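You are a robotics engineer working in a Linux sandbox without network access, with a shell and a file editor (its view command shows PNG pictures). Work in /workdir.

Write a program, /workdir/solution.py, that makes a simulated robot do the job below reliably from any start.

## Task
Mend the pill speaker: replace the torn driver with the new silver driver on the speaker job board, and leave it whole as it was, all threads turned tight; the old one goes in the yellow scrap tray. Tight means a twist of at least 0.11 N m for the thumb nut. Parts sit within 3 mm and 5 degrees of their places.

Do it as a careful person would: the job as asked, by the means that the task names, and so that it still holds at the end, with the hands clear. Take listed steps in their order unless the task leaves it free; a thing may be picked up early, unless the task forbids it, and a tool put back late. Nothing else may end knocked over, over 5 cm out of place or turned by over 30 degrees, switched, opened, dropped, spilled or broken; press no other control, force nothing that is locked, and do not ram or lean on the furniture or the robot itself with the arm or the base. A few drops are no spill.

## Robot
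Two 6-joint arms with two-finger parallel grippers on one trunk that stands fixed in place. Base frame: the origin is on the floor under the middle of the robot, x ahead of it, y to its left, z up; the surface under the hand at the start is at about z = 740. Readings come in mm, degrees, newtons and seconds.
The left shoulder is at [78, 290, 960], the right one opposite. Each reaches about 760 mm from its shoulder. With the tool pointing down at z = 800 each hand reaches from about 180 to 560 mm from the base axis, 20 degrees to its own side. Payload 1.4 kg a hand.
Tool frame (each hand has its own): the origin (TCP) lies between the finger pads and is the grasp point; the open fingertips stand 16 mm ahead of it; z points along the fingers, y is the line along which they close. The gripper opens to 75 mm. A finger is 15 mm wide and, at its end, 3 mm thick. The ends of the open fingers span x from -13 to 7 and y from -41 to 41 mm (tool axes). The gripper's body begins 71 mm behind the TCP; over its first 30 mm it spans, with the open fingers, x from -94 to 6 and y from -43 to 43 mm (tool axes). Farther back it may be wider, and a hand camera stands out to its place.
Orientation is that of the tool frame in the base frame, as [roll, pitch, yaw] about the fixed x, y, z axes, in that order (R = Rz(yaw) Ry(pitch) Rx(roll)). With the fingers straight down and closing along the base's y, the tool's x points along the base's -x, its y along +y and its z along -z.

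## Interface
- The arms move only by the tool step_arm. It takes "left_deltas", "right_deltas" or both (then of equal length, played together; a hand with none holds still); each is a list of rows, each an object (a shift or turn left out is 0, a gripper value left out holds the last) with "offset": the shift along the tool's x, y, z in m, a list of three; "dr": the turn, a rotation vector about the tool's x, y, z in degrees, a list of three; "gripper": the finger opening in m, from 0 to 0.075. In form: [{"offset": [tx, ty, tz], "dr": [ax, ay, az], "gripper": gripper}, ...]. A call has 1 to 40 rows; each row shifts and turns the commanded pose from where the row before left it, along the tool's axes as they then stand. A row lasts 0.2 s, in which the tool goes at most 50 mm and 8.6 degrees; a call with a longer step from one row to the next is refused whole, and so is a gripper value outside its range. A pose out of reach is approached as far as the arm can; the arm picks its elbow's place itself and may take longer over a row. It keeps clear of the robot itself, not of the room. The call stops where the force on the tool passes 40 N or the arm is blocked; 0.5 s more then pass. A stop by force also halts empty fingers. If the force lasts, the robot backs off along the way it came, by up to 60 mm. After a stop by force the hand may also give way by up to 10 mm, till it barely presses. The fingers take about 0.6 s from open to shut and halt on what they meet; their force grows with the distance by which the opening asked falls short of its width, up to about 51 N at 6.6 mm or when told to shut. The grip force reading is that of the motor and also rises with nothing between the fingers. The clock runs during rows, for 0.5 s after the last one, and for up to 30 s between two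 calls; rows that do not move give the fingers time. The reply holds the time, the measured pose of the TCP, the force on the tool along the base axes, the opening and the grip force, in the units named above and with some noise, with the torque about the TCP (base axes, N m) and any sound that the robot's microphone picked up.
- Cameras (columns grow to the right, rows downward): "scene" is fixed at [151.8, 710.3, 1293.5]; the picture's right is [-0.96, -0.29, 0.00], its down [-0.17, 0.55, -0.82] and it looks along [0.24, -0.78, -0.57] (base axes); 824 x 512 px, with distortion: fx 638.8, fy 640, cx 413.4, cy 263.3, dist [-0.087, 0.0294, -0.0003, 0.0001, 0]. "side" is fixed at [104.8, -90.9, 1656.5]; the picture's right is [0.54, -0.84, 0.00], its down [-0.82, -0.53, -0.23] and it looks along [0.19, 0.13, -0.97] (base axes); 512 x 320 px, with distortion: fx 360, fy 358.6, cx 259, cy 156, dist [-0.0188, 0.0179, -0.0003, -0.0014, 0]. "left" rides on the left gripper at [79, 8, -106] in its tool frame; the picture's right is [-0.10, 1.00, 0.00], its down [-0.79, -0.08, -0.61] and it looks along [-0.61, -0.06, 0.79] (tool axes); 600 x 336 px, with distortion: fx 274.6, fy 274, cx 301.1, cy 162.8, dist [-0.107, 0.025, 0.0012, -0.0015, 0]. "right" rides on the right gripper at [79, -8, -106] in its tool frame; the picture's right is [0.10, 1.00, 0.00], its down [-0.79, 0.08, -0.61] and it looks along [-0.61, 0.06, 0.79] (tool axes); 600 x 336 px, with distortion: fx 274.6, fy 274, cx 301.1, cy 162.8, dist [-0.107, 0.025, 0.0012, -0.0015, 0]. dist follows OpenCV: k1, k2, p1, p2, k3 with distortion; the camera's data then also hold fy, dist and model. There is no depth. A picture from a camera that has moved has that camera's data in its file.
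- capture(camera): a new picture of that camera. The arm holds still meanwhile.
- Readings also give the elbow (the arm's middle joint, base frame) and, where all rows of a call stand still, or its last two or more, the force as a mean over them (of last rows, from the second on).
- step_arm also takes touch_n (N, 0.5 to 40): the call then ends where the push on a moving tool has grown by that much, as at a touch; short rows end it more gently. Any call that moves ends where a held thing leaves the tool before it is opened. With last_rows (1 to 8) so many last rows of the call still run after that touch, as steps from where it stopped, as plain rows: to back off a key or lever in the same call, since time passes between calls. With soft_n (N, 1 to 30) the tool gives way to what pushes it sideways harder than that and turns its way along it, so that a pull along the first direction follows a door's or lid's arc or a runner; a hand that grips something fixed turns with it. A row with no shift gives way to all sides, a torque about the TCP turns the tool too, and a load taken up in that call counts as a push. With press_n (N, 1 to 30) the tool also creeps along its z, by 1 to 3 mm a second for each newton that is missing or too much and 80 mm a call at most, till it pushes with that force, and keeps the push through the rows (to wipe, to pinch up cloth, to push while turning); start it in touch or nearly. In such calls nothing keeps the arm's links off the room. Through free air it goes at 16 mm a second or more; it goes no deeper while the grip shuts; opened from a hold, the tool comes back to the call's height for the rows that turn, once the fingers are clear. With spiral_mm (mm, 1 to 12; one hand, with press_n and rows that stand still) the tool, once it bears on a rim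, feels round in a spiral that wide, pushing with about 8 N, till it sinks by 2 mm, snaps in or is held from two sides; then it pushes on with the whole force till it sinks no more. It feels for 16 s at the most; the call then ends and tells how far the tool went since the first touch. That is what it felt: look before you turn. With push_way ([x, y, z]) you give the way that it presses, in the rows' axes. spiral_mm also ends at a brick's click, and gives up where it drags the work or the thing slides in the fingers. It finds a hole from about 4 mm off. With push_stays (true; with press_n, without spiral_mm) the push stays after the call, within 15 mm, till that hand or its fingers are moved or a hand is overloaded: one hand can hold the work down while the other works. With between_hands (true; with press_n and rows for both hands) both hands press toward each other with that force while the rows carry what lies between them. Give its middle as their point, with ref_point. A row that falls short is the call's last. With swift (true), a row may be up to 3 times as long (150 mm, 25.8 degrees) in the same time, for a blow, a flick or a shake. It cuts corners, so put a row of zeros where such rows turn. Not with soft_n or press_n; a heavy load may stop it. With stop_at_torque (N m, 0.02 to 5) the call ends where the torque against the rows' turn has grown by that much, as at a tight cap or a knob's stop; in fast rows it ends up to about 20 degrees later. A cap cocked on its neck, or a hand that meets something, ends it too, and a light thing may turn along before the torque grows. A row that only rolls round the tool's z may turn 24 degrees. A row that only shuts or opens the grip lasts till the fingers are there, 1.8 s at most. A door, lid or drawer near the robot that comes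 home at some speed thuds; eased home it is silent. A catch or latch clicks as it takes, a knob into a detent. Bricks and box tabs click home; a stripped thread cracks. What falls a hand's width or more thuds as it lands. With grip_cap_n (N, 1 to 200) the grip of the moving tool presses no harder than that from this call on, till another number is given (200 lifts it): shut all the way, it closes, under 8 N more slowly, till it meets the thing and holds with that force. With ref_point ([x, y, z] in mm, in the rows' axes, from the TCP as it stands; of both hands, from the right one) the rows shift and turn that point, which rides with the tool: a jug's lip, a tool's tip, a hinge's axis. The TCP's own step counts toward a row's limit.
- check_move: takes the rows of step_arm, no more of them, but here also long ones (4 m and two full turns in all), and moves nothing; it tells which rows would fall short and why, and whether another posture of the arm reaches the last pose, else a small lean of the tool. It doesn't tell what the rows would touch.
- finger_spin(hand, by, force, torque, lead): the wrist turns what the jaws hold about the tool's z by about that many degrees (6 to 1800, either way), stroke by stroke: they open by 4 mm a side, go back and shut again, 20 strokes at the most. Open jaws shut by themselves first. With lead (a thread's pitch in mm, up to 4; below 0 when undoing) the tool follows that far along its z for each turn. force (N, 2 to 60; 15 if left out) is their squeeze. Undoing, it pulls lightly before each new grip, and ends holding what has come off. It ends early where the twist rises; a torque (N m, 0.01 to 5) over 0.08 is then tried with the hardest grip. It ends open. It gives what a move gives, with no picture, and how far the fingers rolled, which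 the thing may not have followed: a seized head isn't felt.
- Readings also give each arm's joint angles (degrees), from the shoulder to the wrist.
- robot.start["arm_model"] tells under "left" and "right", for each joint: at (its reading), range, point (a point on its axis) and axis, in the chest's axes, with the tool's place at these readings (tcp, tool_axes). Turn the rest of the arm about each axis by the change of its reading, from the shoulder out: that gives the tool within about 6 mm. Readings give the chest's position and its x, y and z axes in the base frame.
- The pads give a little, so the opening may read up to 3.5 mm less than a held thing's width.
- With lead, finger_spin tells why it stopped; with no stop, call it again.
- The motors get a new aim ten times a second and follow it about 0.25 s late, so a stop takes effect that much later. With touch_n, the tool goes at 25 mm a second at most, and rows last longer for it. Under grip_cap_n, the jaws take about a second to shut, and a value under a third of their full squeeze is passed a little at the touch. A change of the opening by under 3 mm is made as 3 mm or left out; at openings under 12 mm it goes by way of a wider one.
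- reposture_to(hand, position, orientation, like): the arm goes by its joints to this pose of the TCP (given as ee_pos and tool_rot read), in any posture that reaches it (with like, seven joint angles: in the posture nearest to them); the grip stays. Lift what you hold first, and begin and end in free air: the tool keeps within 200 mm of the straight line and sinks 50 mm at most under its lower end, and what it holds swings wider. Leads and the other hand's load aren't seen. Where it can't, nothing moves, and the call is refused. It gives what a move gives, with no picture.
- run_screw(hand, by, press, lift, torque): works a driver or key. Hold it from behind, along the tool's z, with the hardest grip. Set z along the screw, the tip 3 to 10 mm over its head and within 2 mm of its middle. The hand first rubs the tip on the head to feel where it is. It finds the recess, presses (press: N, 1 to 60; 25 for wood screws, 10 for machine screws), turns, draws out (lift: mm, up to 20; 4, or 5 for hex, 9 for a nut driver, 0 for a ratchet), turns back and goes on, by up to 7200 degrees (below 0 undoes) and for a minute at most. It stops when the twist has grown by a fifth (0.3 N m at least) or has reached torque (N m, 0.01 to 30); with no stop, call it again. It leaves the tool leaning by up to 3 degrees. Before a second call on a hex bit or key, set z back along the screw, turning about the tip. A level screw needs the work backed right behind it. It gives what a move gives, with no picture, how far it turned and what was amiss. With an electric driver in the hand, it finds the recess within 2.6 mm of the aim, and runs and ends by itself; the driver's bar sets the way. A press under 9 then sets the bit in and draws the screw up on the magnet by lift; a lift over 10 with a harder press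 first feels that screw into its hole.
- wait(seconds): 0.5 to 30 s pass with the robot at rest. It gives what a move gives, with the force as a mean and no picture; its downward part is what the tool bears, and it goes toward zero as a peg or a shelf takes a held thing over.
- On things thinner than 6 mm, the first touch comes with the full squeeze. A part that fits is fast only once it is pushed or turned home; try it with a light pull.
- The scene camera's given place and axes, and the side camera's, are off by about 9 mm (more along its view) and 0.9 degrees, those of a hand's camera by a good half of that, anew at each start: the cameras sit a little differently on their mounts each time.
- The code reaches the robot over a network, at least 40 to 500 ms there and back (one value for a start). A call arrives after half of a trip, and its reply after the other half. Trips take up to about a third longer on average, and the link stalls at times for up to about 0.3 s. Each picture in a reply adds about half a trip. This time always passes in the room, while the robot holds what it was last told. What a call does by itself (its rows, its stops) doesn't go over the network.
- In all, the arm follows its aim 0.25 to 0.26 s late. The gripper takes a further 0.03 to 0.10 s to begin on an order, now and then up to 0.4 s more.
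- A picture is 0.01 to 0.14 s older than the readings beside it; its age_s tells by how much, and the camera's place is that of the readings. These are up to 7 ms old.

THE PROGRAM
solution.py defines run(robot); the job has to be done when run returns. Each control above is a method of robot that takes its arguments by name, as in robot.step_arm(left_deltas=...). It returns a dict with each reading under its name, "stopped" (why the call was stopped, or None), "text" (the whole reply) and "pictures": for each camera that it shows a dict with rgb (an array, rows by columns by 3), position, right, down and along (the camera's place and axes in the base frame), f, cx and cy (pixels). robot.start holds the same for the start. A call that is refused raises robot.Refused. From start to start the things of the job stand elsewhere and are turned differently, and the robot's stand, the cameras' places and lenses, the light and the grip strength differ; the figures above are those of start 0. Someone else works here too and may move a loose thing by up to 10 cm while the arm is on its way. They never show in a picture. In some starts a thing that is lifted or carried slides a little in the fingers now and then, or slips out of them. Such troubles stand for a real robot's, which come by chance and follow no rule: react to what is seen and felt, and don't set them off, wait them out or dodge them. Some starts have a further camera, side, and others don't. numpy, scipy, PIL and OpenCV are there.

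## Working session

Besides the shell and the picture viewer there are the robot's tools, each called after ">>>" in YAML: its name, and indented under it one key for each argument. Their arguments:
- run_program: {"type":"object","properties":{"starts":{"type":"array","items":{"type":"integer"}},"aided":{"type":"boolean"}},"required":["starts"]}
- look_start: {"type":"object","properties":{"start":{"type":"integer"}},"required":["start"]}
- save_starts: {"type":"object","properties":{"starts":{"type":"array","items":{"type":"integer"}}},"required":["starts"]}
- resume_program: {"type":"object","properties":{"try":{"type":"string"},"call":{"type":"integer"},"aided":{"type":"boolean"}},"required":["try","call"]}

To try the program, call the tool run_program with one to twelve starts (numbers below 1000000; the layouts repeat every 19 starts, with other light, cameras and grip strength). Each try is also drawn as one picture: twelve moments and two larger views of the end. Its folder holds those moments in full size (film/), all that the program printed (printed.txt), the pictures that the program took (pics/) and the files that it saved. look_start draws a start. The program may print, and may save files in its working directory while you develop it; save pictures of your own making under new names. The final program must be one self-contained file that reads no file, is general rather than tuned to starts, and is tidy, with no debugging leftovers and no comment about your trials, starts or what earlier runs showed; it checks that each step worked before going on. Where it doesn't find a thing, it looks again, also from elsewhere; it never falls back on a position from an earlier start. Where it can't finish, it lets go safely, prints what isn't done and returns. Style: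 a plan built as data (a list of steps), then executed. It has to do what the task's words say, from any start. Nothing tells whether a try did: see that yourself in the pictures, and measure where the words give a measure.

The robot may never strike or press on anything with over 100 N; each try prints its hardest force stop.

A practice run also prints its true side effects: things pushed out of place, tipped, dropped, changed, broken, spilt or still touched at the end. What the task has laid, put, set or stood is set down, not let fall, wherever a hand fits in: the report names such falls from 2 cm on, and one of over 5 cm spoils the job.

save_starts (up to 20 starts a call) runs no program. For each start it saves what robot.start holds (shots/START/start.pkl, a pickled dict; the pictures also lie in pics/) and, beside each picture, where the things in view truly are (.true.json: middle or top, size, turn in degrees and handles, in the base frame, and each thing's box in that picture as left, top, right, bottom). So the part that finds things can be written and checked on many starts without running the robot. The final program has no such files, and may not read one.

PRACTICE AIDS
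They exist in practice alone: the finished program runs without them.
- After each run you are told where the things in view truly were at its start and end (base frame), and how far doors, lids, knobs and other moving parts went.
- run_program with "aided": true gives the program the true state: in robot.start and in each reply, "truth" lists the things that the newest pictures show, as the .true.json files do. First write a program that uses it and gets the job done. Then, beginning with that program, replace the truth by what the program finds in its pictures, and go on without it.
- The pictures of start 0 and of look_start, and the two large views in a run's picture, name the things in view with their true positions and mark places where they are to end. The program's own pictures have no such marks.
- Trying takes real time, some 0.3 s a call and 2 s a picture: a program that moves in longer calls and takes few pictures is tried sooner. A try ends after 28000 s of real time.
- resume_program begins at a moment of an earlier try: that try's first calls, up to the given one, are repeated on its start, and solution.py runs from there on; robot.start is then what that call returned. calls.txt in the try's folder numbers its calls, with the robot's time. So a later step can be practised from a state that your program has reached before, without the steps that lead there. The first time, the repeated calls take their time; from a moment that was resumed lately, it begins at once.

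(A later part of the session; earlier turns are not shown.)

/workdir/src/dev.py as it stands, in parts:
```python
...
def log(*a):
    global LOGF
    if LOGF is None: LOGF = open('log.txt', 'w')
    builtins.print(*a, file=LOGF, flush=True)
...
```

>>> run_program:
  starts: [0,5,11,18]
  aided: true

```text
start 0: the program ran to its end; ended at 1052 s after 497 calls; force stops 0; side effects: pill case is still touched; picture: runs/033_start0/film.png
truly, at the start (base frame, mm): pill speaker housing middle [405.0, 91.0, 776.0], turned -109.0 degrees; silver driver middle [323.0, 259.0, 762.0], turned -83.0 degrees; pill speaker grille middle [405.0, 91.0, 790.0], turned -109.0 degrees; yellow scrap tray top [291.0, -118.0, 753.0], turned 148.0 degrees; scrap tray middle [291.0, -118.0, 759.0], turned -32.0 degrees; speaker job board middle [315.0, 46.0, 744.0], turned -89.0 degrees; parts rest middle [220.0, 44.0, 756.0], turned -89.0 degrees; solder reel middle [181.0, -340.0, 754.0], turned -85.0 degrees; speaker leaflet middle [612.0, 61.0, 873.0], turned -90.0 degrees; solder reel middle [181.0, -426.0, 754.0], turned -94.0 degrees; wooden caddy middle [421.0, -430.0, 762.0], turned -90.0 degrees
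truly, at the end (base frame, mm): pill speaker housing middle [397.0, 166.0, 776.0], turned -88.0 degrees; silver driver middle [395.0, 214.0, 775.0], turned -177.0 degrees; silver driver middle [399.0, 118.0, 775.0], turned -88.0 degrees; driver gasket middle [280.0, 179.0, 751.0], turned -60.0 degrees; clamp plate middle [355.0, 338.0, 755.0], turned 0.0 degrees; thumb nut middle [438.0, -6.0, 754.0], turned 20.0 degrees; thumb nut middle [277.0, -28.0, 754.0], turned 143.0 degrees; pill speaker grille middle [372.0, -49.0, 768.0], turned -60.0 degrees; torn driver middle [294.0, -113.0, 766.0], turned 28.0 degrees; yellow scrap tray top [291.0, -118.0, 753.0], turned 148.0 degrees; speaker job board middle [315.0, 46.0, 744.0], turned -89.0 degrees; solder reel middle [181.0, -340.0, 754.0], turned -85.0 degrees; parts rest middle [220.0, 44.0, 756.0], turned -89.0 degrees; speaker leaflet middle [612.0, 61.0, 873.0], turned -90.0 degrees; blue cloth middle [597.0, 384.0, 762.0], its own corners [[616.0, 322.0, 741.0], [536.0, 291.0, 758.0], [568.0, 447.0, 741.0], [738.0, 339.0, 760.0]], 19% lying open; wooden caddy middle [421.0, -430.0, 762.0], turned -90.0 degrees
    trouble: the speaker isn't where it was
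    trouble: the housing comes up with the grille
    trouble: the new driver doesn't sit right
    trouble: the fingers missed the new driver
    trouble: the fingers missed the new driver
FAILED at 11 put the new driver in call 497

start 5: the program ran to its end; ended at 1269 s after 543 calls; force stops 0; side effects: pill grille is still touched; picture: runs/033_start5/film.png
truly, at the start (base frame, mm): pill speaker housing middle [450.0, 127.0, 776.0], turned -66.0 degrees; silver driver middle [466.0, 360.0, 762.0], turned 80.0 degrees; pill speaker grille middle [450.0, 127.0, 790.0], turned -66.0 degrees; yellow scrap tray top [420.0, -82.0, 753.0], turned 91.0 degrees; scrap tray middle [420.0, -82.0, 759.0], turned -89.0 degrees; solder reel middle [231.0, -240.0, 754.0], turned -85.0 degrees; parts rest middle [261.0, 150.0, 756.0], turned -89.0 degrees; speaker job board middle [356.0, 152.0, 744.0], turned -89.0 degrees; solder reel middle [231.0, -326.0, 754.0], turned -94.0 degrees; wooden caddy middle [471.0, -330.0, 762.0], turned -90.0 degrees; flux tin middle [231.0, -410.0, 755.0], turned -90.0 degrees; speaker leaflet middle [684.0, 19.0, 873.0], turned -91.0 degrees
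truly, at the end (base frame, mm): pill speaker housing middle [409.0, 123.0, 776.0], turned -92.0 degrees; silver driver middle [411.0, 171.0, 775.0], turned -92.0 degrees; silver driver middle [407.0, 75.0, 775.0], turned -92.0 degrees; driver gasket middle [409.0, 123.0, 787.0], turned -93.0 degrees; clamp plate middle [409.0, 123.0, 796.0], turned -93.0 degrees; thumb nut middle [412.0, 216.0, 799.0], turned 60.0 degrees; thumb nut middle [405.0, 30.0, 799.0], turned 77.0 degrees; pill speaker grille middle [279.0, -32.0, 791.0], turned -104.0 degrees; torn driver middle [419.0, -77.0, 766.0], turned 61.0 degrees; yellow scrap tray top [421.0, -82.0, 753.0], turned 91.0 degrees; scrap tray middle [421.0, -82.0, 759.0], turned -89.0 degrees; solder reel middle [231.0, -240.0, 754.0], turned -85.0 degrees; parts rest middle [261.0, 150.0, 756.0], turned -89.0 degrees; speaker job board middle [356.0, 152.0, 744.0], turned -89.0 degrees; solder reel middle [231.0, -326.0, 754.0], turned -94.0 degrees; wooden caddy middle [471.0, -330.0, 762.0], turned -90.0 degrees
    trouble: the left arm is held back
    trouble: the grille has moved in the fingers
    trouble: the grille has moved in the fingers
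FAILED at 16 press the grille on call 543

start 11: the program ran to its end; ended at 907 s after 440 calls; force stops 0; side effects: pill case is still touched; picture: runs/033_start11/film.png
truly, at the start (base frame, mm): pill speaker housing middle [402.0, 87.0, 776.0], turned -79.0 degrees; silver driver middle [422.0, 287.0, 762.0], turned -58.0 degrees; pill speaker grille middle [402.0, 87.0, 790.0], turned -79.0 degrees; yellow scrap tray top [433.0, -106.0, 753.0], turned 95.0 degrees; scrap tray middle [433.0, -106.0, 759.0], turned -85.0 degrees; speaker job board middle [362.0, 55.0, 744.0], turned -89.0 degrees; parts rest middle [267.0, 54.0, 756.0], turned -89.0 degrees; solder reel middle [231.0, -340.0, 754.0], turned -85.0 degrees; speaker leaflet middle [657.0, 33.0, 873.0], turned -89.0 degrees; solder reel middle [231.0, -426.0, 754.0], turned -94.0 degrees; wooden caddy middle [471.0, -430.0, 762.0], turned -90.0 degrees; blue cloth middle [647.0, 384.0, 762.0], its own corners [[666.0, 322.0, 741.0], [586.0, 291.0, 758.0], [618.0, 447.0, 741.0], [788.0, 339.0, 760.0]], 19% lying open; flux tin middle [231.0, -510.0, 755.0], turned -90.0 degrees
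truly, at the end (base frame, mm): pill speaker housing middle [350.0, 191.0, 776.0], turned -74.0 degrees; silver driver middle [336.0, 237.0, 775.0], turned -73.0 degrees; silver driver middle [364.0, 145.0, 775.0], turned -73.0 degrees; driver gasket middle [284.0, -102.0, 751.0], turned -59.0 degrees; clamp plate middle [321.0, 348.0, 755.0], turned 1.0 degrees; thumb nut middle [487.0, 323.0, 754.0], turned 130.0 degrees; thumb nut middle [490.0, 260.0, 754.0], turned 38.0 degrees; pill speaker grille middle [477.0, 81.0, 768.0], turned -89.0 degrees; torn driver middle [432.0, -113.0, 766.0], turned -54.0 degrees; yellow scrap tray top [433.0, -106.0, 753.0], turned 95.0 degrees; speaker job board middle [362.0, 55.0, 744.0], turned -89.0 degrees; parts rest middle [267.0, 54.0, 756.0], turned -89.0 degrees; solder reel middle [231.0, -340.0, 754.0], turned -85.0 degrees; solder reel middle [231.0, -426.0, 754.0], turned -94.0 degrees; flux tin middle [231.0, -510.0, 755.0], turned -90.0 degrees; wooden caddy middle [471.0, -430.0, 762.0], turned -90.0 degrees
    trouble: the new driver doesn't sit right
    trouble: the fingers missed the new driver
    trouble: the fingers missed the new driver
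FAILED at 11 put the new driver in call 440

start 18: the program ran to its end; ended at 747 s after 340 calls; force stops 0; side effects: none; picture: runs/033_start18/film.png
truly, at the start (base frame, mm): pill speaker housing middle [422.0, 134.0, 776.0], turned -74.0 degrees; silver driver middle [435.0, 400.0, 762.0], turned 168.0 degrees; pill speaker grille middle [422.0, 134.0, 790.0], turned -74.0 degrees; yellow scrap tray top [378.0, -88.0, 753.0], turned 90.0 degrees; speaker job board middle [318.0, 147.0, 744.0], turned -90.0 degrees; scrap tray middle [378.0, -88.0, 759.0], turned -90.0 degrees; parts rest middle [223.0, 147.0, 756.0], turned -90.0 degrees; solder reel middle [181.0, -240.0, 754.0], turned -85.0 degrees; speaker leaflet middle [623.0, 139.0, 873.0], turned -90.0 degrees; solder reel middle [181.0, -326.0, 754.0], turned -94.0 degrees; wooden caddy middle [421.0, -330.0, 762.0], turned -90.0 degrees; blue cloth middle [597.0, 484.0, 762.0], its own corners [[616.0, 422.0, 741.0], [535.0, 392.0, 758.0], [568.0, 547.0, 741.0], [738.0, 439.0, 760.0]], 19% lying open
truly, at the end (base frame, mm): pill speaker housing middle [402.0, 115.0, 776.0], turned -88.0 degrees; silver driver middle [435.0, 400.0, 762.0], turned 168.0 degrees; silver driver middle [403.0, 68.0, 775.0], turned -88.0 degrees; driver gasket middle [402.0, 116.0, 787.0], turned -88.0 degrees; clamp plate middle [402.0, 116.0, 796.0], turned -88.0 degrees; thumb nut middle [440.0, 315.0, 754.0], turned 74.0 degrees; thumb nut middle [399.0, 274.0, 754.0], turned 46.0 degrees; pill speaker grille middle [330.0, 341.0, 768.0], turned 75.0 degrees; torn driver middle [400.0, 164.0, 775.0], turned -88.0 degrees; yellow scrap tray top [378.0, -88.0, 753.0], turned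 90.0 degrees; scrap tray middle [378.0, -88.0, 759.0], turned -90.0 degrees; parts rest middle [223.0, 147.0, 756.0], turned -90.0 degrees; speaker job board middle [318.0, 147.0, 744.0], turned -90.0 degrees; solder reel middle [181.0, -240.0, 754.0], turned -85.0 degrees; solder reel middle [181.0, -326.0, 754.0], turned -94.0 degrees; wooden caddy middle [421.0, -330.0, 762.0], turned -90.0 degrees
    trouble: the speaker isn't where it was
    trouble: there is no room for the plate
    trouble: there is no room for the plate
    trouble: there is no room for the plate
FAILED at 7 take the clamp plate out call 340
```

```bash
cd /workdir; cat > tools/lg.sh <<'EOF'
#!/bin/bash
# lg.sh run from-step [to-step] : log without nut-stroke and cal lines
sed -n "/^==== s$2/,/^==== s${3:-xx}/p" runs/$1/log.txt | grep -v " cal \| nut  \[\|^    T:\|^====" | cut -c1-${W:-170} | tr -s ' '
EOF
chmod +x tools/lg.sh; tools/lg.sh 033_start5 10; sed -n '/==== s14/,/==== s15/p' runs/033_start5/log.txt | grep " nut  \[" | cut -c1-90
```

```text
# put the torn driver into the scrap tray
 pick c290 t683 torn driver left ease 15
 c292 l speaker [406.7 128.7 748.7] 91.5 d [ 0.2 0.7 -0.3 0.2 0. -0.2] ag 0.79
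 c296 l torn driver (held) [405.1 177.3 762.9] 92.0 d [ 0.1 0.9 1.6 -0.1 0.2 0.3] ag 0.84
 put c297 t698 left [420.3 -83.1 753. ] -119 tray
 c299 l torn driver (held) [413.4 -81.3 773.1] -119.3 d [-1.3 -1.6 3.2 1. -0.1 -0.2] ag 0.58
 c299 l tray [418.6 -77.4 747.4] 91.3 d [-1.6 5.7 -1.6 -0. -0. 0.4] ag 0.66
 c305 l torn driver [416.7 -74.6 754.1] -118.6 d [0.6 1.1 1.1 0.1 0. 0.2] ag 0.73
# put the new driver in
 fit c305 t714 new driver
 pick c305 t714 new driver left ease 20
 c307 l new driver [465.3 362.8 749.8] 79.0 d [ 1.9 1.1 0.8 0.1 -0.1 -0.2] ag 0.72
 c313 l new driver (held) [464. 365. 750.7] 79.0 d [ 0.3 2. 0.9 0.1 -0. -0.1] ag 0.82
 insert c314 t734 left [47.8 0. 12.6] 180
 c316 l new driver (held) [344.1 166.5 827. ] -88.6 d [ 0. 0.2 0.5 -0.2 0.2 -0.2] ag 0.77
 c316 l speaker [405.8 128.4 748. ] 91.7 d [-0.9 -0.3 -1. 0.2 0.1 0.2] ag 0.90
 c320 l new driver (held) [404.9 177. 781.1] -88.4 d [-0.1 0.3 0.3 0.3 0.2 -0.1] ag 0.77
 c326 l new driver [405.3 176.4 763.4] -88.0 d [ 0. 0.2 0.5 -0. 0.1 0.2] ag 0.86
# put the gasket back
 fit c326 t758 gasket
 pick c326 t758 gasket left ease 20
 c328 l gasket [312.7 347.5 748.9] 91.1 d [-0. 0.2 -0. 0.2 0. 0. ] ag 0.74
 c332 l gasket (held) [314.3 348.6 749.7] 91.3 d [0.1 1.9 1.1 0.2 0.4 0.2] ag 0.80
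 insert c333 t771 left [ 0. 0. 35.7] 0
 c335 l gasket (held) [339.2 116.9 816.4] 91.3 d [-0.2 0.4 0.4 0.6 0.5 -0.2] ag 0.72
 c335 l speaker [405.2 127.1 748.3] 91.6 d [-0.6 -1.3 -0.7 0.3 -0. -0.1] ag 0.71
 c338 l gasket (held) [406.1 126.6 805.1] 91.7 d [ 0.2 -0.7 -1.1 -0.1 -0.3 -0. ] ag 0.78
 c344 l gasket [406.1 127.4 786. ] 91.5 d [ 0.5 1. 0.7 0.1 0. -0.1] ag 0.75
# put the clamp plate back
 fit c344 t791 plate
 pick c344 t791 plate left ease 20
 c346 l plate [485.5 124.2 749.1] 91.0 d [-0.1 -0.6 -0.4 0. -0.2 -0. ] ag 0.68
 c353 l plate (held) [485.6 123.8 748.3] 90.9 d [-0. -0.2 -0.4 -0.1 -0.2 -0.1] ag 0.76
 insert c354 t814 left [ 0. 0. 40.7] 0
 c356 l plate (held) [445.9 129.2 818.6] 91.6 d [ 0.1 0.2 -0. -0.1 -0.3 0. ] ag 0.78
 c356 l speaker [405.8 127.2 749.9] 91.4 d [ 0.5 0.1 0.9 -0.1 0.1 -0.2] ag 0.55
 c364 l plate (held) [405.3 128.2 808.2] 91.6 d [ 0. -0.1 0. 0. 0. -0. ] ag 0.79
 c370 l plate [406.1 128.3 789.6] 91.7 d [-0.7 0.4 0.3 0. -0.2 0.2] ag 0.59
# screw the second thumb nut tight
 screw c370 t845 second nut
 start_nut c370 t845 second nut
 pick c370 t845 second nut left ease 20
 c377 l second nut (held) [462.4 287.2 748.3] 1.1 d [ 0.3 0.1 -0. 0. 0. 0. ] ag 0.92
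 insert c378 t861 left [-92.8 0. 50. ] -29
 c380 l second nut (held) [416.1 58.2 824.1] 62.6 d [ 0. 0.1 -0.3 -0. 0. 0. ] ag 0.84
 c380 l speaker [405.5 126.1 748.9] 91.3 d [-0.3 -1. -0.1 -0.3 -0. -0.1] ag 0.70
 c386 l second nut (held) [407.1 34. 808.6] 62.5 d [ 0. 0. -0. -0. 0. -0.] ag 0.84
 ! 422 step_arm stopped in row 31 (left hand): the torque grew by the amount asked; the commanded pose is now the measured one ['stopped in row 31 (left hand): the torq
# screw the first thumb nut tight
 screw c431 t1016 first nut
 start_nut c431 t1016 first nut
 pick c431 t1016 first nut left ease 20
 c440 l first nut (held) [400.8 304.2 748.1] -28.7 d [ 0.5 0.4 -0. -0. -0. 0. ] ag 0.80
 insert c441 t1038 left [92.8 0. 50. ] -95
 c443 l first nut (held) [404.1 241.1 825.4] -3.6 d [-0.1 0.1 -0.5 -0. -0. 0. ] ag 0.84
 c443 l speaker [405. 126.1 749.5] 90.5 d [ 2.2 1.3 0.5 0. -0. -0.8] ag 0.73
 c451 l first nut (held) [405.6 217.5 809.5] -4.5 d [-0. 0.1 -0.4 -0. 0. -0. ] ag 0.76
 ! 485 step_arm stopped in row 13 (left hand): the torque grew by the amount asked; the commanded pose is now the measured one ['stopped in row 13 (left hand): the torq
# press the grille on
 fit c494 t1182 grille
 pick c494 t1182 grille left ease 20
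 TROUBLE the left arm is held back @ fit:1509/fetch:1457/pick:1381/travel:904/cross:921/move:664/lag:673
 regroup c496 t1189
 search c500 t1194 speaker
 c502 l speaker [406.4 127.3 749.7] 87.7 d [ 0. -1. 0.7 0. -0.2 -0.4] ag 0.65
 search c502 t1197 grille
 c505 r grille [313.5 -33.9 748.5] 91.1 d [ 0.3 -1.1 -0.5 0.1 -0. -0.1] ag 0.00
 search c505 t1204 torn driver
 c507 r torn driver [416.2 -72.7 750. ] -118.7 d [ 0.1 -0.1 1. 0. -0.1 -0.1] ag 0.71
 survey c507 t1207
 fit c529 t1244 grille
 pick c529 t1244 grille right ease 20
 c531 r grille [312.9 -32.1 748.2] 91.3 d [-0.6 1.8 -0.2 -0. 0.2 0.2] ag 0.00
 c537 r grille (held) NONE
 TROUBLE the grille has moved in the fingers @ put_in:1770/fit:1509/fetch:1461/pick:1397/see_held:1192
 regroup c537 t1260
 put c541 t1265 right [278.1 -28.3 749. ] 76
 c543 r grille (held) NONE
 TROUBLE the grille has moved in the fingers @ regroup:1810/free_hands:1806/set_aside:1448/put:1425/see_held:1192
      c372 l second nut  [462.3 288.4 748.9] 1.1 d [ 0.6 -0.1 -0.1  0.  -0.   0. ] ag 0.95
      c392 l second nut  [410.7  34.4 798.9] 91.3 d [ 3.3  0.8 -0.   0.   0.   0. ] ag 0.8
      c395 l second nut  [409.6  34.1 798.4] 91.3 d [-1.1 -0.2  0.   0.   0.   0. ] ag 0.8
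      c398 l second nut  [403.6  32.5 798. ] 91.3 d [-6.  -1.6  0.   0.   0.   0. ] ag 0.8
      c401 l second nut  [401.9  32.4 797.5] 91.3 d [-1.7 -0.1 -0.   0.   0.   0. ] ag 0.8
      c404 l second nut  [402.7  32.3 797. ] 91.3 d [ 0.8 -0.1  0.   0.   0.   0. ] ag 0.8
      c407 l second nut  [402.8  32.5 796.5] 91.3 d [ 0.1  0.2 -0.   0.   0.   0. ] ag 0.9
      c410 l second nut  [404.2  32.1 796. ] 91.3 d [ 1.3 -0.4  0.   0.   0.   0. ] ag 0.8
      c413 l second nut  [405.5  32.7 795.6] 91.3 d [ 1.4  0.6 -0.   0.   0.   0. ] ag 0.9
      c416 l second nut  [405.2  32.4 795.1] 91.3 d [-0.3 -0.3  0.   0.   0.   0. ] ag 0.8
      c420 l second nut  [404.3  32.  794.7] 91.3 d [-0.9 -0.4  0.   0.   0.   0. ] ag 0.9
      c431 l second nut  [404.8  32.3 794.4] 91.3 d [ 0.5  0.2 -0.   0.   0.   0. ] ag 0.9
```

```bash
cd /workdir; tools/lg.sh 033_start0 03 05; tools/lg.sh 033_start0 11;  echo; tools/lg.sh 033_start11 11; echo; tools/lg.sh 033_start18 03 | head -70
```

```text
# bring the speaker within reach of both arms
 choose_place c58 t102
 -> [403.5 173.5] 90 worker left holder left cpu 28.8
 pick c58 t102 speaker left ease 20
 c60 l speaker NONE
 TROUBLE the speaker isn't where it was @ get_ready:1729/carry_speaker:1469/pick:1382/see:1156
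 regroup c60 t136
 search c63 t139 speaker
 c65 l speaker [408.1 99.2 749.5] 70.2 d [-0.8 0.5 0.5 -0.1 -0.2 0.1] ag 0.00
 search c65 t143 new driver
 c67 l new driver [329.2 268.4 749.6] 96.4 d [-0.9 -0.8 0.6 0. -0.1 0.1] ag 0.93
 survey c67 t146
 choose_place c77 t160
 -> [403.5 173.5] 90 worker left holder left cpu 25.8
 pick c77 t160 speaker left ease 20
 c79 l speaker [409.4 98.6 748.9] 70.1 d [ 1.4 -0.6 -0.1 0.1 -0.1 -0.1] ag 0.00
 put c84 t200 left [403.5 173.5 749. ] 90
 c92 l speaker [401.4 175.2 748.6] 90.2 d [-0.1 0.4 -0.4 0.1 -0. 0.2] ag 0.00
 learn_arms c92 t212
 survey c122 t282
# pull the grille off
 pull_grille c143 t316
 c146 l speaker [400.1 170.2 749.1] 90.4 d [-0. 0.9 0.1 0.2 0.3 0. ] ag 0.00
 ! 157 step_arm None ['heard: pop']
 TROUBLE the housing comes up with the grille @ _run_code:88/<module>:75/take_out:1742/pull_grille:1567
 regroup c164 t372
 search c168 t377 speaker
 c171 l speaker [400.1 175.5 751.3] 90.8 d [-0. 5.3 2.3 -1. -0.3 0.3] ag 0.00
 search c171 t385 new driver
 c173 l new driver [327.3 262.6 749.4] 96.8 d [-0.3 0.1 0.4 0. -0.1 0.1] ag 0.96
 survey c173 t387
 pull_grille c194 t419
 c197 l speaker [399.8 174.3 750.7] 90.6 d [-0.3 -1.1 1.7 -1. 0.2 -0.2] ag 0.00
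 put c215 t474 right [373.5 -45.5 749. ] 120
 c223 r grille [375.1 -47.9 747.7] 119.7 d [ 1. -0.9 -1.3 -0.2 0.3 0.2] ag 0.00
# put the new driver in
 fit c371 t832 new driver
 pick c371 t832 new driver left ease 12
 c373 l new driver [327.7 262.1 749.8] 96.9 d [ 2.7 1.4 0.8 -0. -0.1 0.2] ag 0.85
 c378 l new driver (held) [327.7 261.3 750.2] 96.5 d [-0.2 0. 0.3 -0.1 -0.1 -0.5] ag 0.75
 insert c379 t847 left [47.8 0. 12.6] -90
 c381 l new driver (held) [341.2 202.3 829.3] 2.6 d [ 0.1 0.1 -0. 0.2 -0.3 -0. ] ag 0.79
 c381 l speaker [401.1 167.7 748.7] 92.5 d [ 0.4 -0.7 -0.3 0. 0.1 -0. ] ag 0.88
 c386 l new driver (held) [399.9 216.4 782.5] 2.7 d [-0. 0.9 0.2 -3. 0.2 0.3] ag 0.67
 c392 l new driver [398.4 217.7 764.5] 2.7 d [-0.6 -0.4 -0.2 0. 0. 0. ] ag 0.82
 TROUBLE the new driver doesn't sit right @ _run_code:88/<module>:75/put_in:1770/fit:1524
 regroup c392 t871
 search c396 t876 speaker
 c398 l speaker [399.9 168.1 748.9] 92.3 d [-1.2 0.4 -0.1 -0.1 -0. -0.2] ag 0.94
 search c398 t879 grille
 c401 r grille [375.1 -48.7 747.5] 119.7 d [-0. -0.7 -1.5 -0.1 -0.1 -0. ] ag 0.00
 search c401 t886 first nut
 search c403 t888 second nut
 search c405 t890 plate
 c408 l plate [359.1 342.7 749.3] 179.5 d [-2.1 -1.2 0.3 -0. 0.1 0. ] ag 0.71
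 search c408 t896 gasket
 c410 l gasket [284.1 181.4 748.7] 120.3 d [-0.5 0.3 -0.3 0.2 0. 0.1] ag 1.00
 search c410 t900 torn driver
 c413 r torn driver [ 296.5 -111.8 749.7] -151.7 d [-0.7 -0.4 0.7 0.1 -0. 0.3] ag 0.86
 search c413 t906 new driver
 c416 l new driver [403.3 214.5 749.3] 2.6 d [-1.4 1. 0.3 0. 0. -0.1] ag 0.47
 survey c416 t912
 fit c437 t944 new driver
 pick c437 t944 new driver left ease 20
 c440 l new driver [400.3 210.9 749.4] 2.5 d [-2.9 -3.5 0.1 -0. 0. -0.1] ag 0.47
 TROUBLE the fingers missed the new driver @ put_in:1770/fit:1509/fetch:1457/pick:1391/close_on:1405
 regroup c443 t958
 search c447 t964 speaker
 c449 l speaker [400.3 167.9 748.9] 92.3 d [-1.1 -0.3 -0.1 -0.1 -0. 0. ] ag 0.92
 search c449 t967 grille
 c452 r grille [374.5 -48. 747.1] 119.7 d [-0.6 0.7 -1.9 -0. -0.1 0. ] ag 0.00
 search c452 t974 first nut
 search c454 t976 second nut
 search c456 t979 plate
 c459 l plate [358.9 342.3 749.3] 179.5 d [-0.2 -0.4 0.3 -0. 0.1 -0. ] ag 0.70
 search c459 t985 gasket
 c461 l gasket [284.1 180.9 748.6] 120.3 d [-0.1 -0.4 -0.4 0.2 0. 1.2] ag 0.98
 search c461 t988 torn driver
 c464 r torn driver [ 295.9 -111.3 749.6] -151.6 d [ 0.2 -0.9 0.6 0.1 0. 0. ] ag 0.89
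 search c464 t994 new driver
 c467 l new driver [403.2 214.7 749.1] 1.9 d [-1.5 0.6 0.1 0. 0. -0.6] ag 0.48
 survey c467 t1000
 fit c488 t1033 new driver
 pick c488 t1033 new driver left ease 20
 c491 l new driver [396.7 210.4 749.4] 2.7 d [-6.5 -4.4 0.3 -0.1 0. 0.8] ag 0.48
 c493 l new driver [400.9 211.4 749.4] 2.5 d [ 4.1 1. 0. -0. 0. -0.2] ag 0.46
 TROUBLE the fingers missed the new driver @ put_in:1770/fit:1509/fetch:1457/pick:1391/close_on:1405

# put the new driver in
 fit c316 t699 new driver
 pick c316 t699 new driver left ease 20
 c319 l new driver [419. 293.4 749.7] 122.1 d [ 1.5 0.4 0.7 -0.1 0. 0.2] ag 0.64
 c323 l new driver (held) [418.5 293.2 749.6] 121.9 d [ 0.3 -0.1 -0.2 0. 0. -0.3] ag 0.89
 insert c324 t715 left [47.8 0. 12.6] 0
 c326 l new driver (held) [274.6 214.4 821.6] 106.0 d [-0. 0.2 0.1 0.1 0.1 -0.2] ag 0.84
 c326 l speaker [347.4 194.9 748.2] 106.6 d [-0.7 -1.3 -0.8 0.1 0.2 0.4] ag 0.81
 c330 l new driver (held) [332.6 242.9 783.2] 106.5 d [-0.6 2.1 1.6 -1.7 -0.5 -0.1] ag 0.61
 c337 l new driver [332.8 242.4 764.4] 106.8 d [-0.5 -2.1 -0.5 -0.1 -0. 0.1] ag 0.91
 TROUBLE the new driver doesn't sit right @ _run_code:88/<module>:75/put_in:1770/fit:1524
 regroup c337 t737
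 search c341 t742 speaker
 c343 l speaker [347.2 195.6 748.7] 106.5 d [ 0.2 -0.8 -0.3 -0.1 -0. -0.1] ag 0.91
 search c343 t745 grille
 c345 l grille [475.6 86. 749.2] 90.8 d [-0.2 -1. 0.2 -0. -0.3 -0.2] ag 0.00
 search c345 t749 first nut
 search c347 t752 second nut
 search c349 t754 plate
 c351 l plate [317.5 353.5 749.2] -179.1 d [-0.1 -0.2 0.2 -0. 0.1 0.1] ag 0.80
 search c351 t757 gasket
 c354 r gasket [282.2 -98.6 748.1] 121.5 d [ 0.4 0.1 -0.9 0. -0.1 0.3] ag 1.00
 search c354 t763 torn driver
 c356 r torn driver [ 431.5 -109.2 749.5] 126.3 d [ 0.5 -0.9 0.5 0. -0.1 -0.2] ag 0.76
 search c356 t766 new driver
 c359 l new driver [338.2 239.6 749.2] 106.9 d [-0.3 0.2 0.2 0. 0. 0.1] ag 0.47
 survey c359 t772
 fit c380 t804 new driver
 pick c380 t804 new driver left ease 20
 c383 l new driver [332.6 235.9 749.5] 107.1 d [-5.6 -3.7 0.3 -0. 0. 0.2] ag 0.45
 c385 l new driver [332.9 235.9 749.5] 107.1 d [ 0.3 0. 0. -0. 0.1 -0. ] ag 0.46
 TROUBLE the fingers missed the new driver @ put_in:1770/fit:1509/fetch:1457/pick:1391/close_on:1405
 regroup c389 t823
 search c393 t828 speaker
 c395 l speaker [346.9 195.8 748.6] 106.7 d [-0.3 0.2 -0.4 -0. -0. 0.2] ag 0.92
 search c395 t832 grille
 c397 l grille [475.5 86.9 749.1] 90.9 d [-0. 0.9 0.1 -0. -0.3 0.1] ag 0.00
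 search c397 t835 first nut
 search c399 t838 second nut
 search c401 t841 plate
 c403 l plate [317.8 353.1 749.1] -179.2 d [ 0.3 -0.4 0.1 0. 0.1 1.1] ag 0.80
 search c403 t844 gasket
 c406 r gasket [282.2 -98.7 748.3] 121.5 d [-0. -0.1 -0.7 0. -0.1 -0. ] ag 0.99
 search c406 t850 torn driver
 c408 r torn driver [ 431.7 -109.9 749.7] 125.9 d [ 0.2 -0.7 0.7 -0. -0.1 -0.4] ag 0.81
 search c408 t853 new driver
 c411 l new driver [338.1 240.5 749.1] 107.1 d [-1.5 0.9 0.1 0. 0. 0.1] ag 0.50
 survey c411 t858
 fit c432 t890 new driver
 pick c432 t890 new driver left ease 20
 c435 l new driver [332.6 235.5 749. ] 106.9 d [-5.5 -5. -0. 0. 0. -0.2] ag 0.48
 c437 l new driver [333.2 236.1 749.3] 107.2 d [ 0.7 0.6 0.2 -0. 0. 0.3] ag 0.46
 TROUBLE the fingers missed the new driver @ put_in:1770/fit:1509/fetch:1457/pick:1391/close_on:1405

# bring the speaker within reach of both arms
 choose_place c58 t107
 -> [403.6 118. ] 90 worker left holder right cpu 21.2
 pick c58 t107 speaker left ease 20
 c60 l speaker [422.5 135.7 749.5] 105.5 d [ 0.3 0.7 0.5 0.2 -0. -0. ] ag 0.00
 put c65 t142 left [403.6 118. 749. ] 90
 c73 l speaker NONE
 TROUBLE the speaker isn't where it was @ get_ready:1729/carry_speaker:1470/put:1439/see:1156
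 regroup c73 t154
 search c76 t158 speaker
 c78 l speaker [400.5 117.8 749.3] 89.3 d [-0.6 -0.7 0.3 0. -0.1 -0. ] ag 0.00
 search c78 t161 new driver
 c80 l new driver [435.7 399.4 749.6] 77.1 d [ 0.4 -0.2 0.6 0. -0.1 -0. ] ag 0.95
 survey c80 t165
 choose_place c90 t180
 -> [400.5 117.8] 89 worker left holder right cpu 12.3
 learn_arms c90 t180
 survey c122 t268
# pull the grille off
 pull_grille c143 t303
 c146 l speaker [399.2 121.8 749.4] 89.4 d [-0.6 -0. 0.4 -0. 0.5 -0.1] ag 0.00
 ! 158 step_arm None ['heard: pop']
 put c166 t368 left [328.5 344.5 749. ] -105
 c174 l grille [328.2 346. 749.1] -105.4 d [ 1.5 -0.6 0.1 0.2 -0.1 0. ] ag 0.00
# unscrew the first thumb nut
 unscrew c174 t388 first nut
 c176 l speaker [398.3 123.9 749.4] 89.4 d [-0.8 2. 0.4 0.2 -0.1 0.1] ag 0.59
 comes_off c210 t489 left first nut
 c211 l speaker [398.7 123.2 750. ] 89.9 d [-0.9 -0.8 1. 0.2 -0.1 0.5] ag 0.81
 c213 l speaker [398.8 123.5 750. ] 90.0 d [ 0.1 0.2 0. -0. -0.1 0.1] ag 0.74
 c214 l first nut (held) [398.5 214.3 825.7] -0.2 d [-0.1 -2.1 -0. -0. 0. 0. ] ag 0.92
 put c214 t492 left [438.5 319.5 749. ] 0
 c216 l first nut (held) [436.7 318.1 769.2] -0.1 d [ 0. 0.1 0. -0. 0. 0. ] ag 0.92
# unscrew the second thumb nut
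 unscrew c222 t506 second nut
 c224 l speaker [400.4 121.2 749.8] 90.0 d [ 1.7 -2. 0.8 -0.1 -0.2 0.1] ag 0.70
 comes_off c258 t614 left second nut
 c259 l speaker [400.6 119.1 749.9] 91.8 d [ 0.9 -1.2 0.9 -0. -0.1 1.8] ag 0.63
 c261 l speaker [400.9 118.9 750.6] 91.8 d [ 0.2 -0.2 0.7 -0. -0.1 0. ] ag 0.69
 c262 l second nut (held) [402.6 27.6 824.3] -0.1 d [ 0.1 -1. -0. -0. 0. 0. ] ag 0.88
 put c262 t617 left [398.5 279.5 749. ] 0
 c264 l second nut (held) [396.3 279.1 769.7] -0.2 d [ 0. 0.1 -0.3 -0. 0. 0. ] ag 0.88
# take the clamp plate out
 TROUBLE there is no room for the plate @ _run_module_as_main:203/_run_code:88/<module>:75/take_out:1748
 regroup c270 t632
 search c274 t638 speaker
 c276 l speaker [399.3 120.6 749.3] 91.6 d [-1.3 -0.1 0.3 -0. -0.1 -0.2] ag 0.61
 search c276 t642 grille
 c278 l grille [328.8 346.1 748.9] -105.4 d [ 0.6 0.1 -0.1 0.1 -0.3 0. ] ag 0.00
 search c278 t647 first nut
 search c280 t650 second nut
 search c282 t652 new driver
 c284 l new driver [433.7 404.5 749.6] 77.4 d [ 0. 0.3 0.6 0. -0. -0. ] ag 0.93
 survey c284 t655
 TROUBLE there is no room for the plate @ _run_module_as_main:203/_run_code:88/<module>:75/take_out:1748
 regroup c305 t689
 search c308 t694 speaker
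 c311 l speaker [398.6 119.5 749.5] 91.5 d [-0.7 0.5 0.5 0. -0.1 -0.1] ag 0.62
 search c311 t700 grille
 c313 l grille [329. 345.5 748.8] -105.5 d [ 0.2 -0.6 -0.2 0.3 -0.3 -0.1] ag 0.00
 search c313 t704 first nut
 search c315 t707 second nut
 search c317 t710 new driver
 c319 l new driver [433.6 405.2 749.5] 77.6 d [-0.3 -0.7 0.5 0. -0. 0. ] ag 0.90
 survey c319 t712
 TROUBLE there is no room for the plate @ _run_module_as_main:203/_run_code:88/<module>:75/take_out:1748
```

```bash
cd /workdir; wc -l src/*
```

```text
   129 src/10_geom.py
   198 src/20_view.py
   127 src/25_fit.py
    36 src/27_map.py
   237 src/30_arm.py
    91 src/40_parts.py
   122 src/50_bench.py
   273 src/52_eyes.py
   149 src/55_plan.py
   346 src/60_skills.py
   153 src/70_job.py
   142 src/dev.py
  2003 total
```

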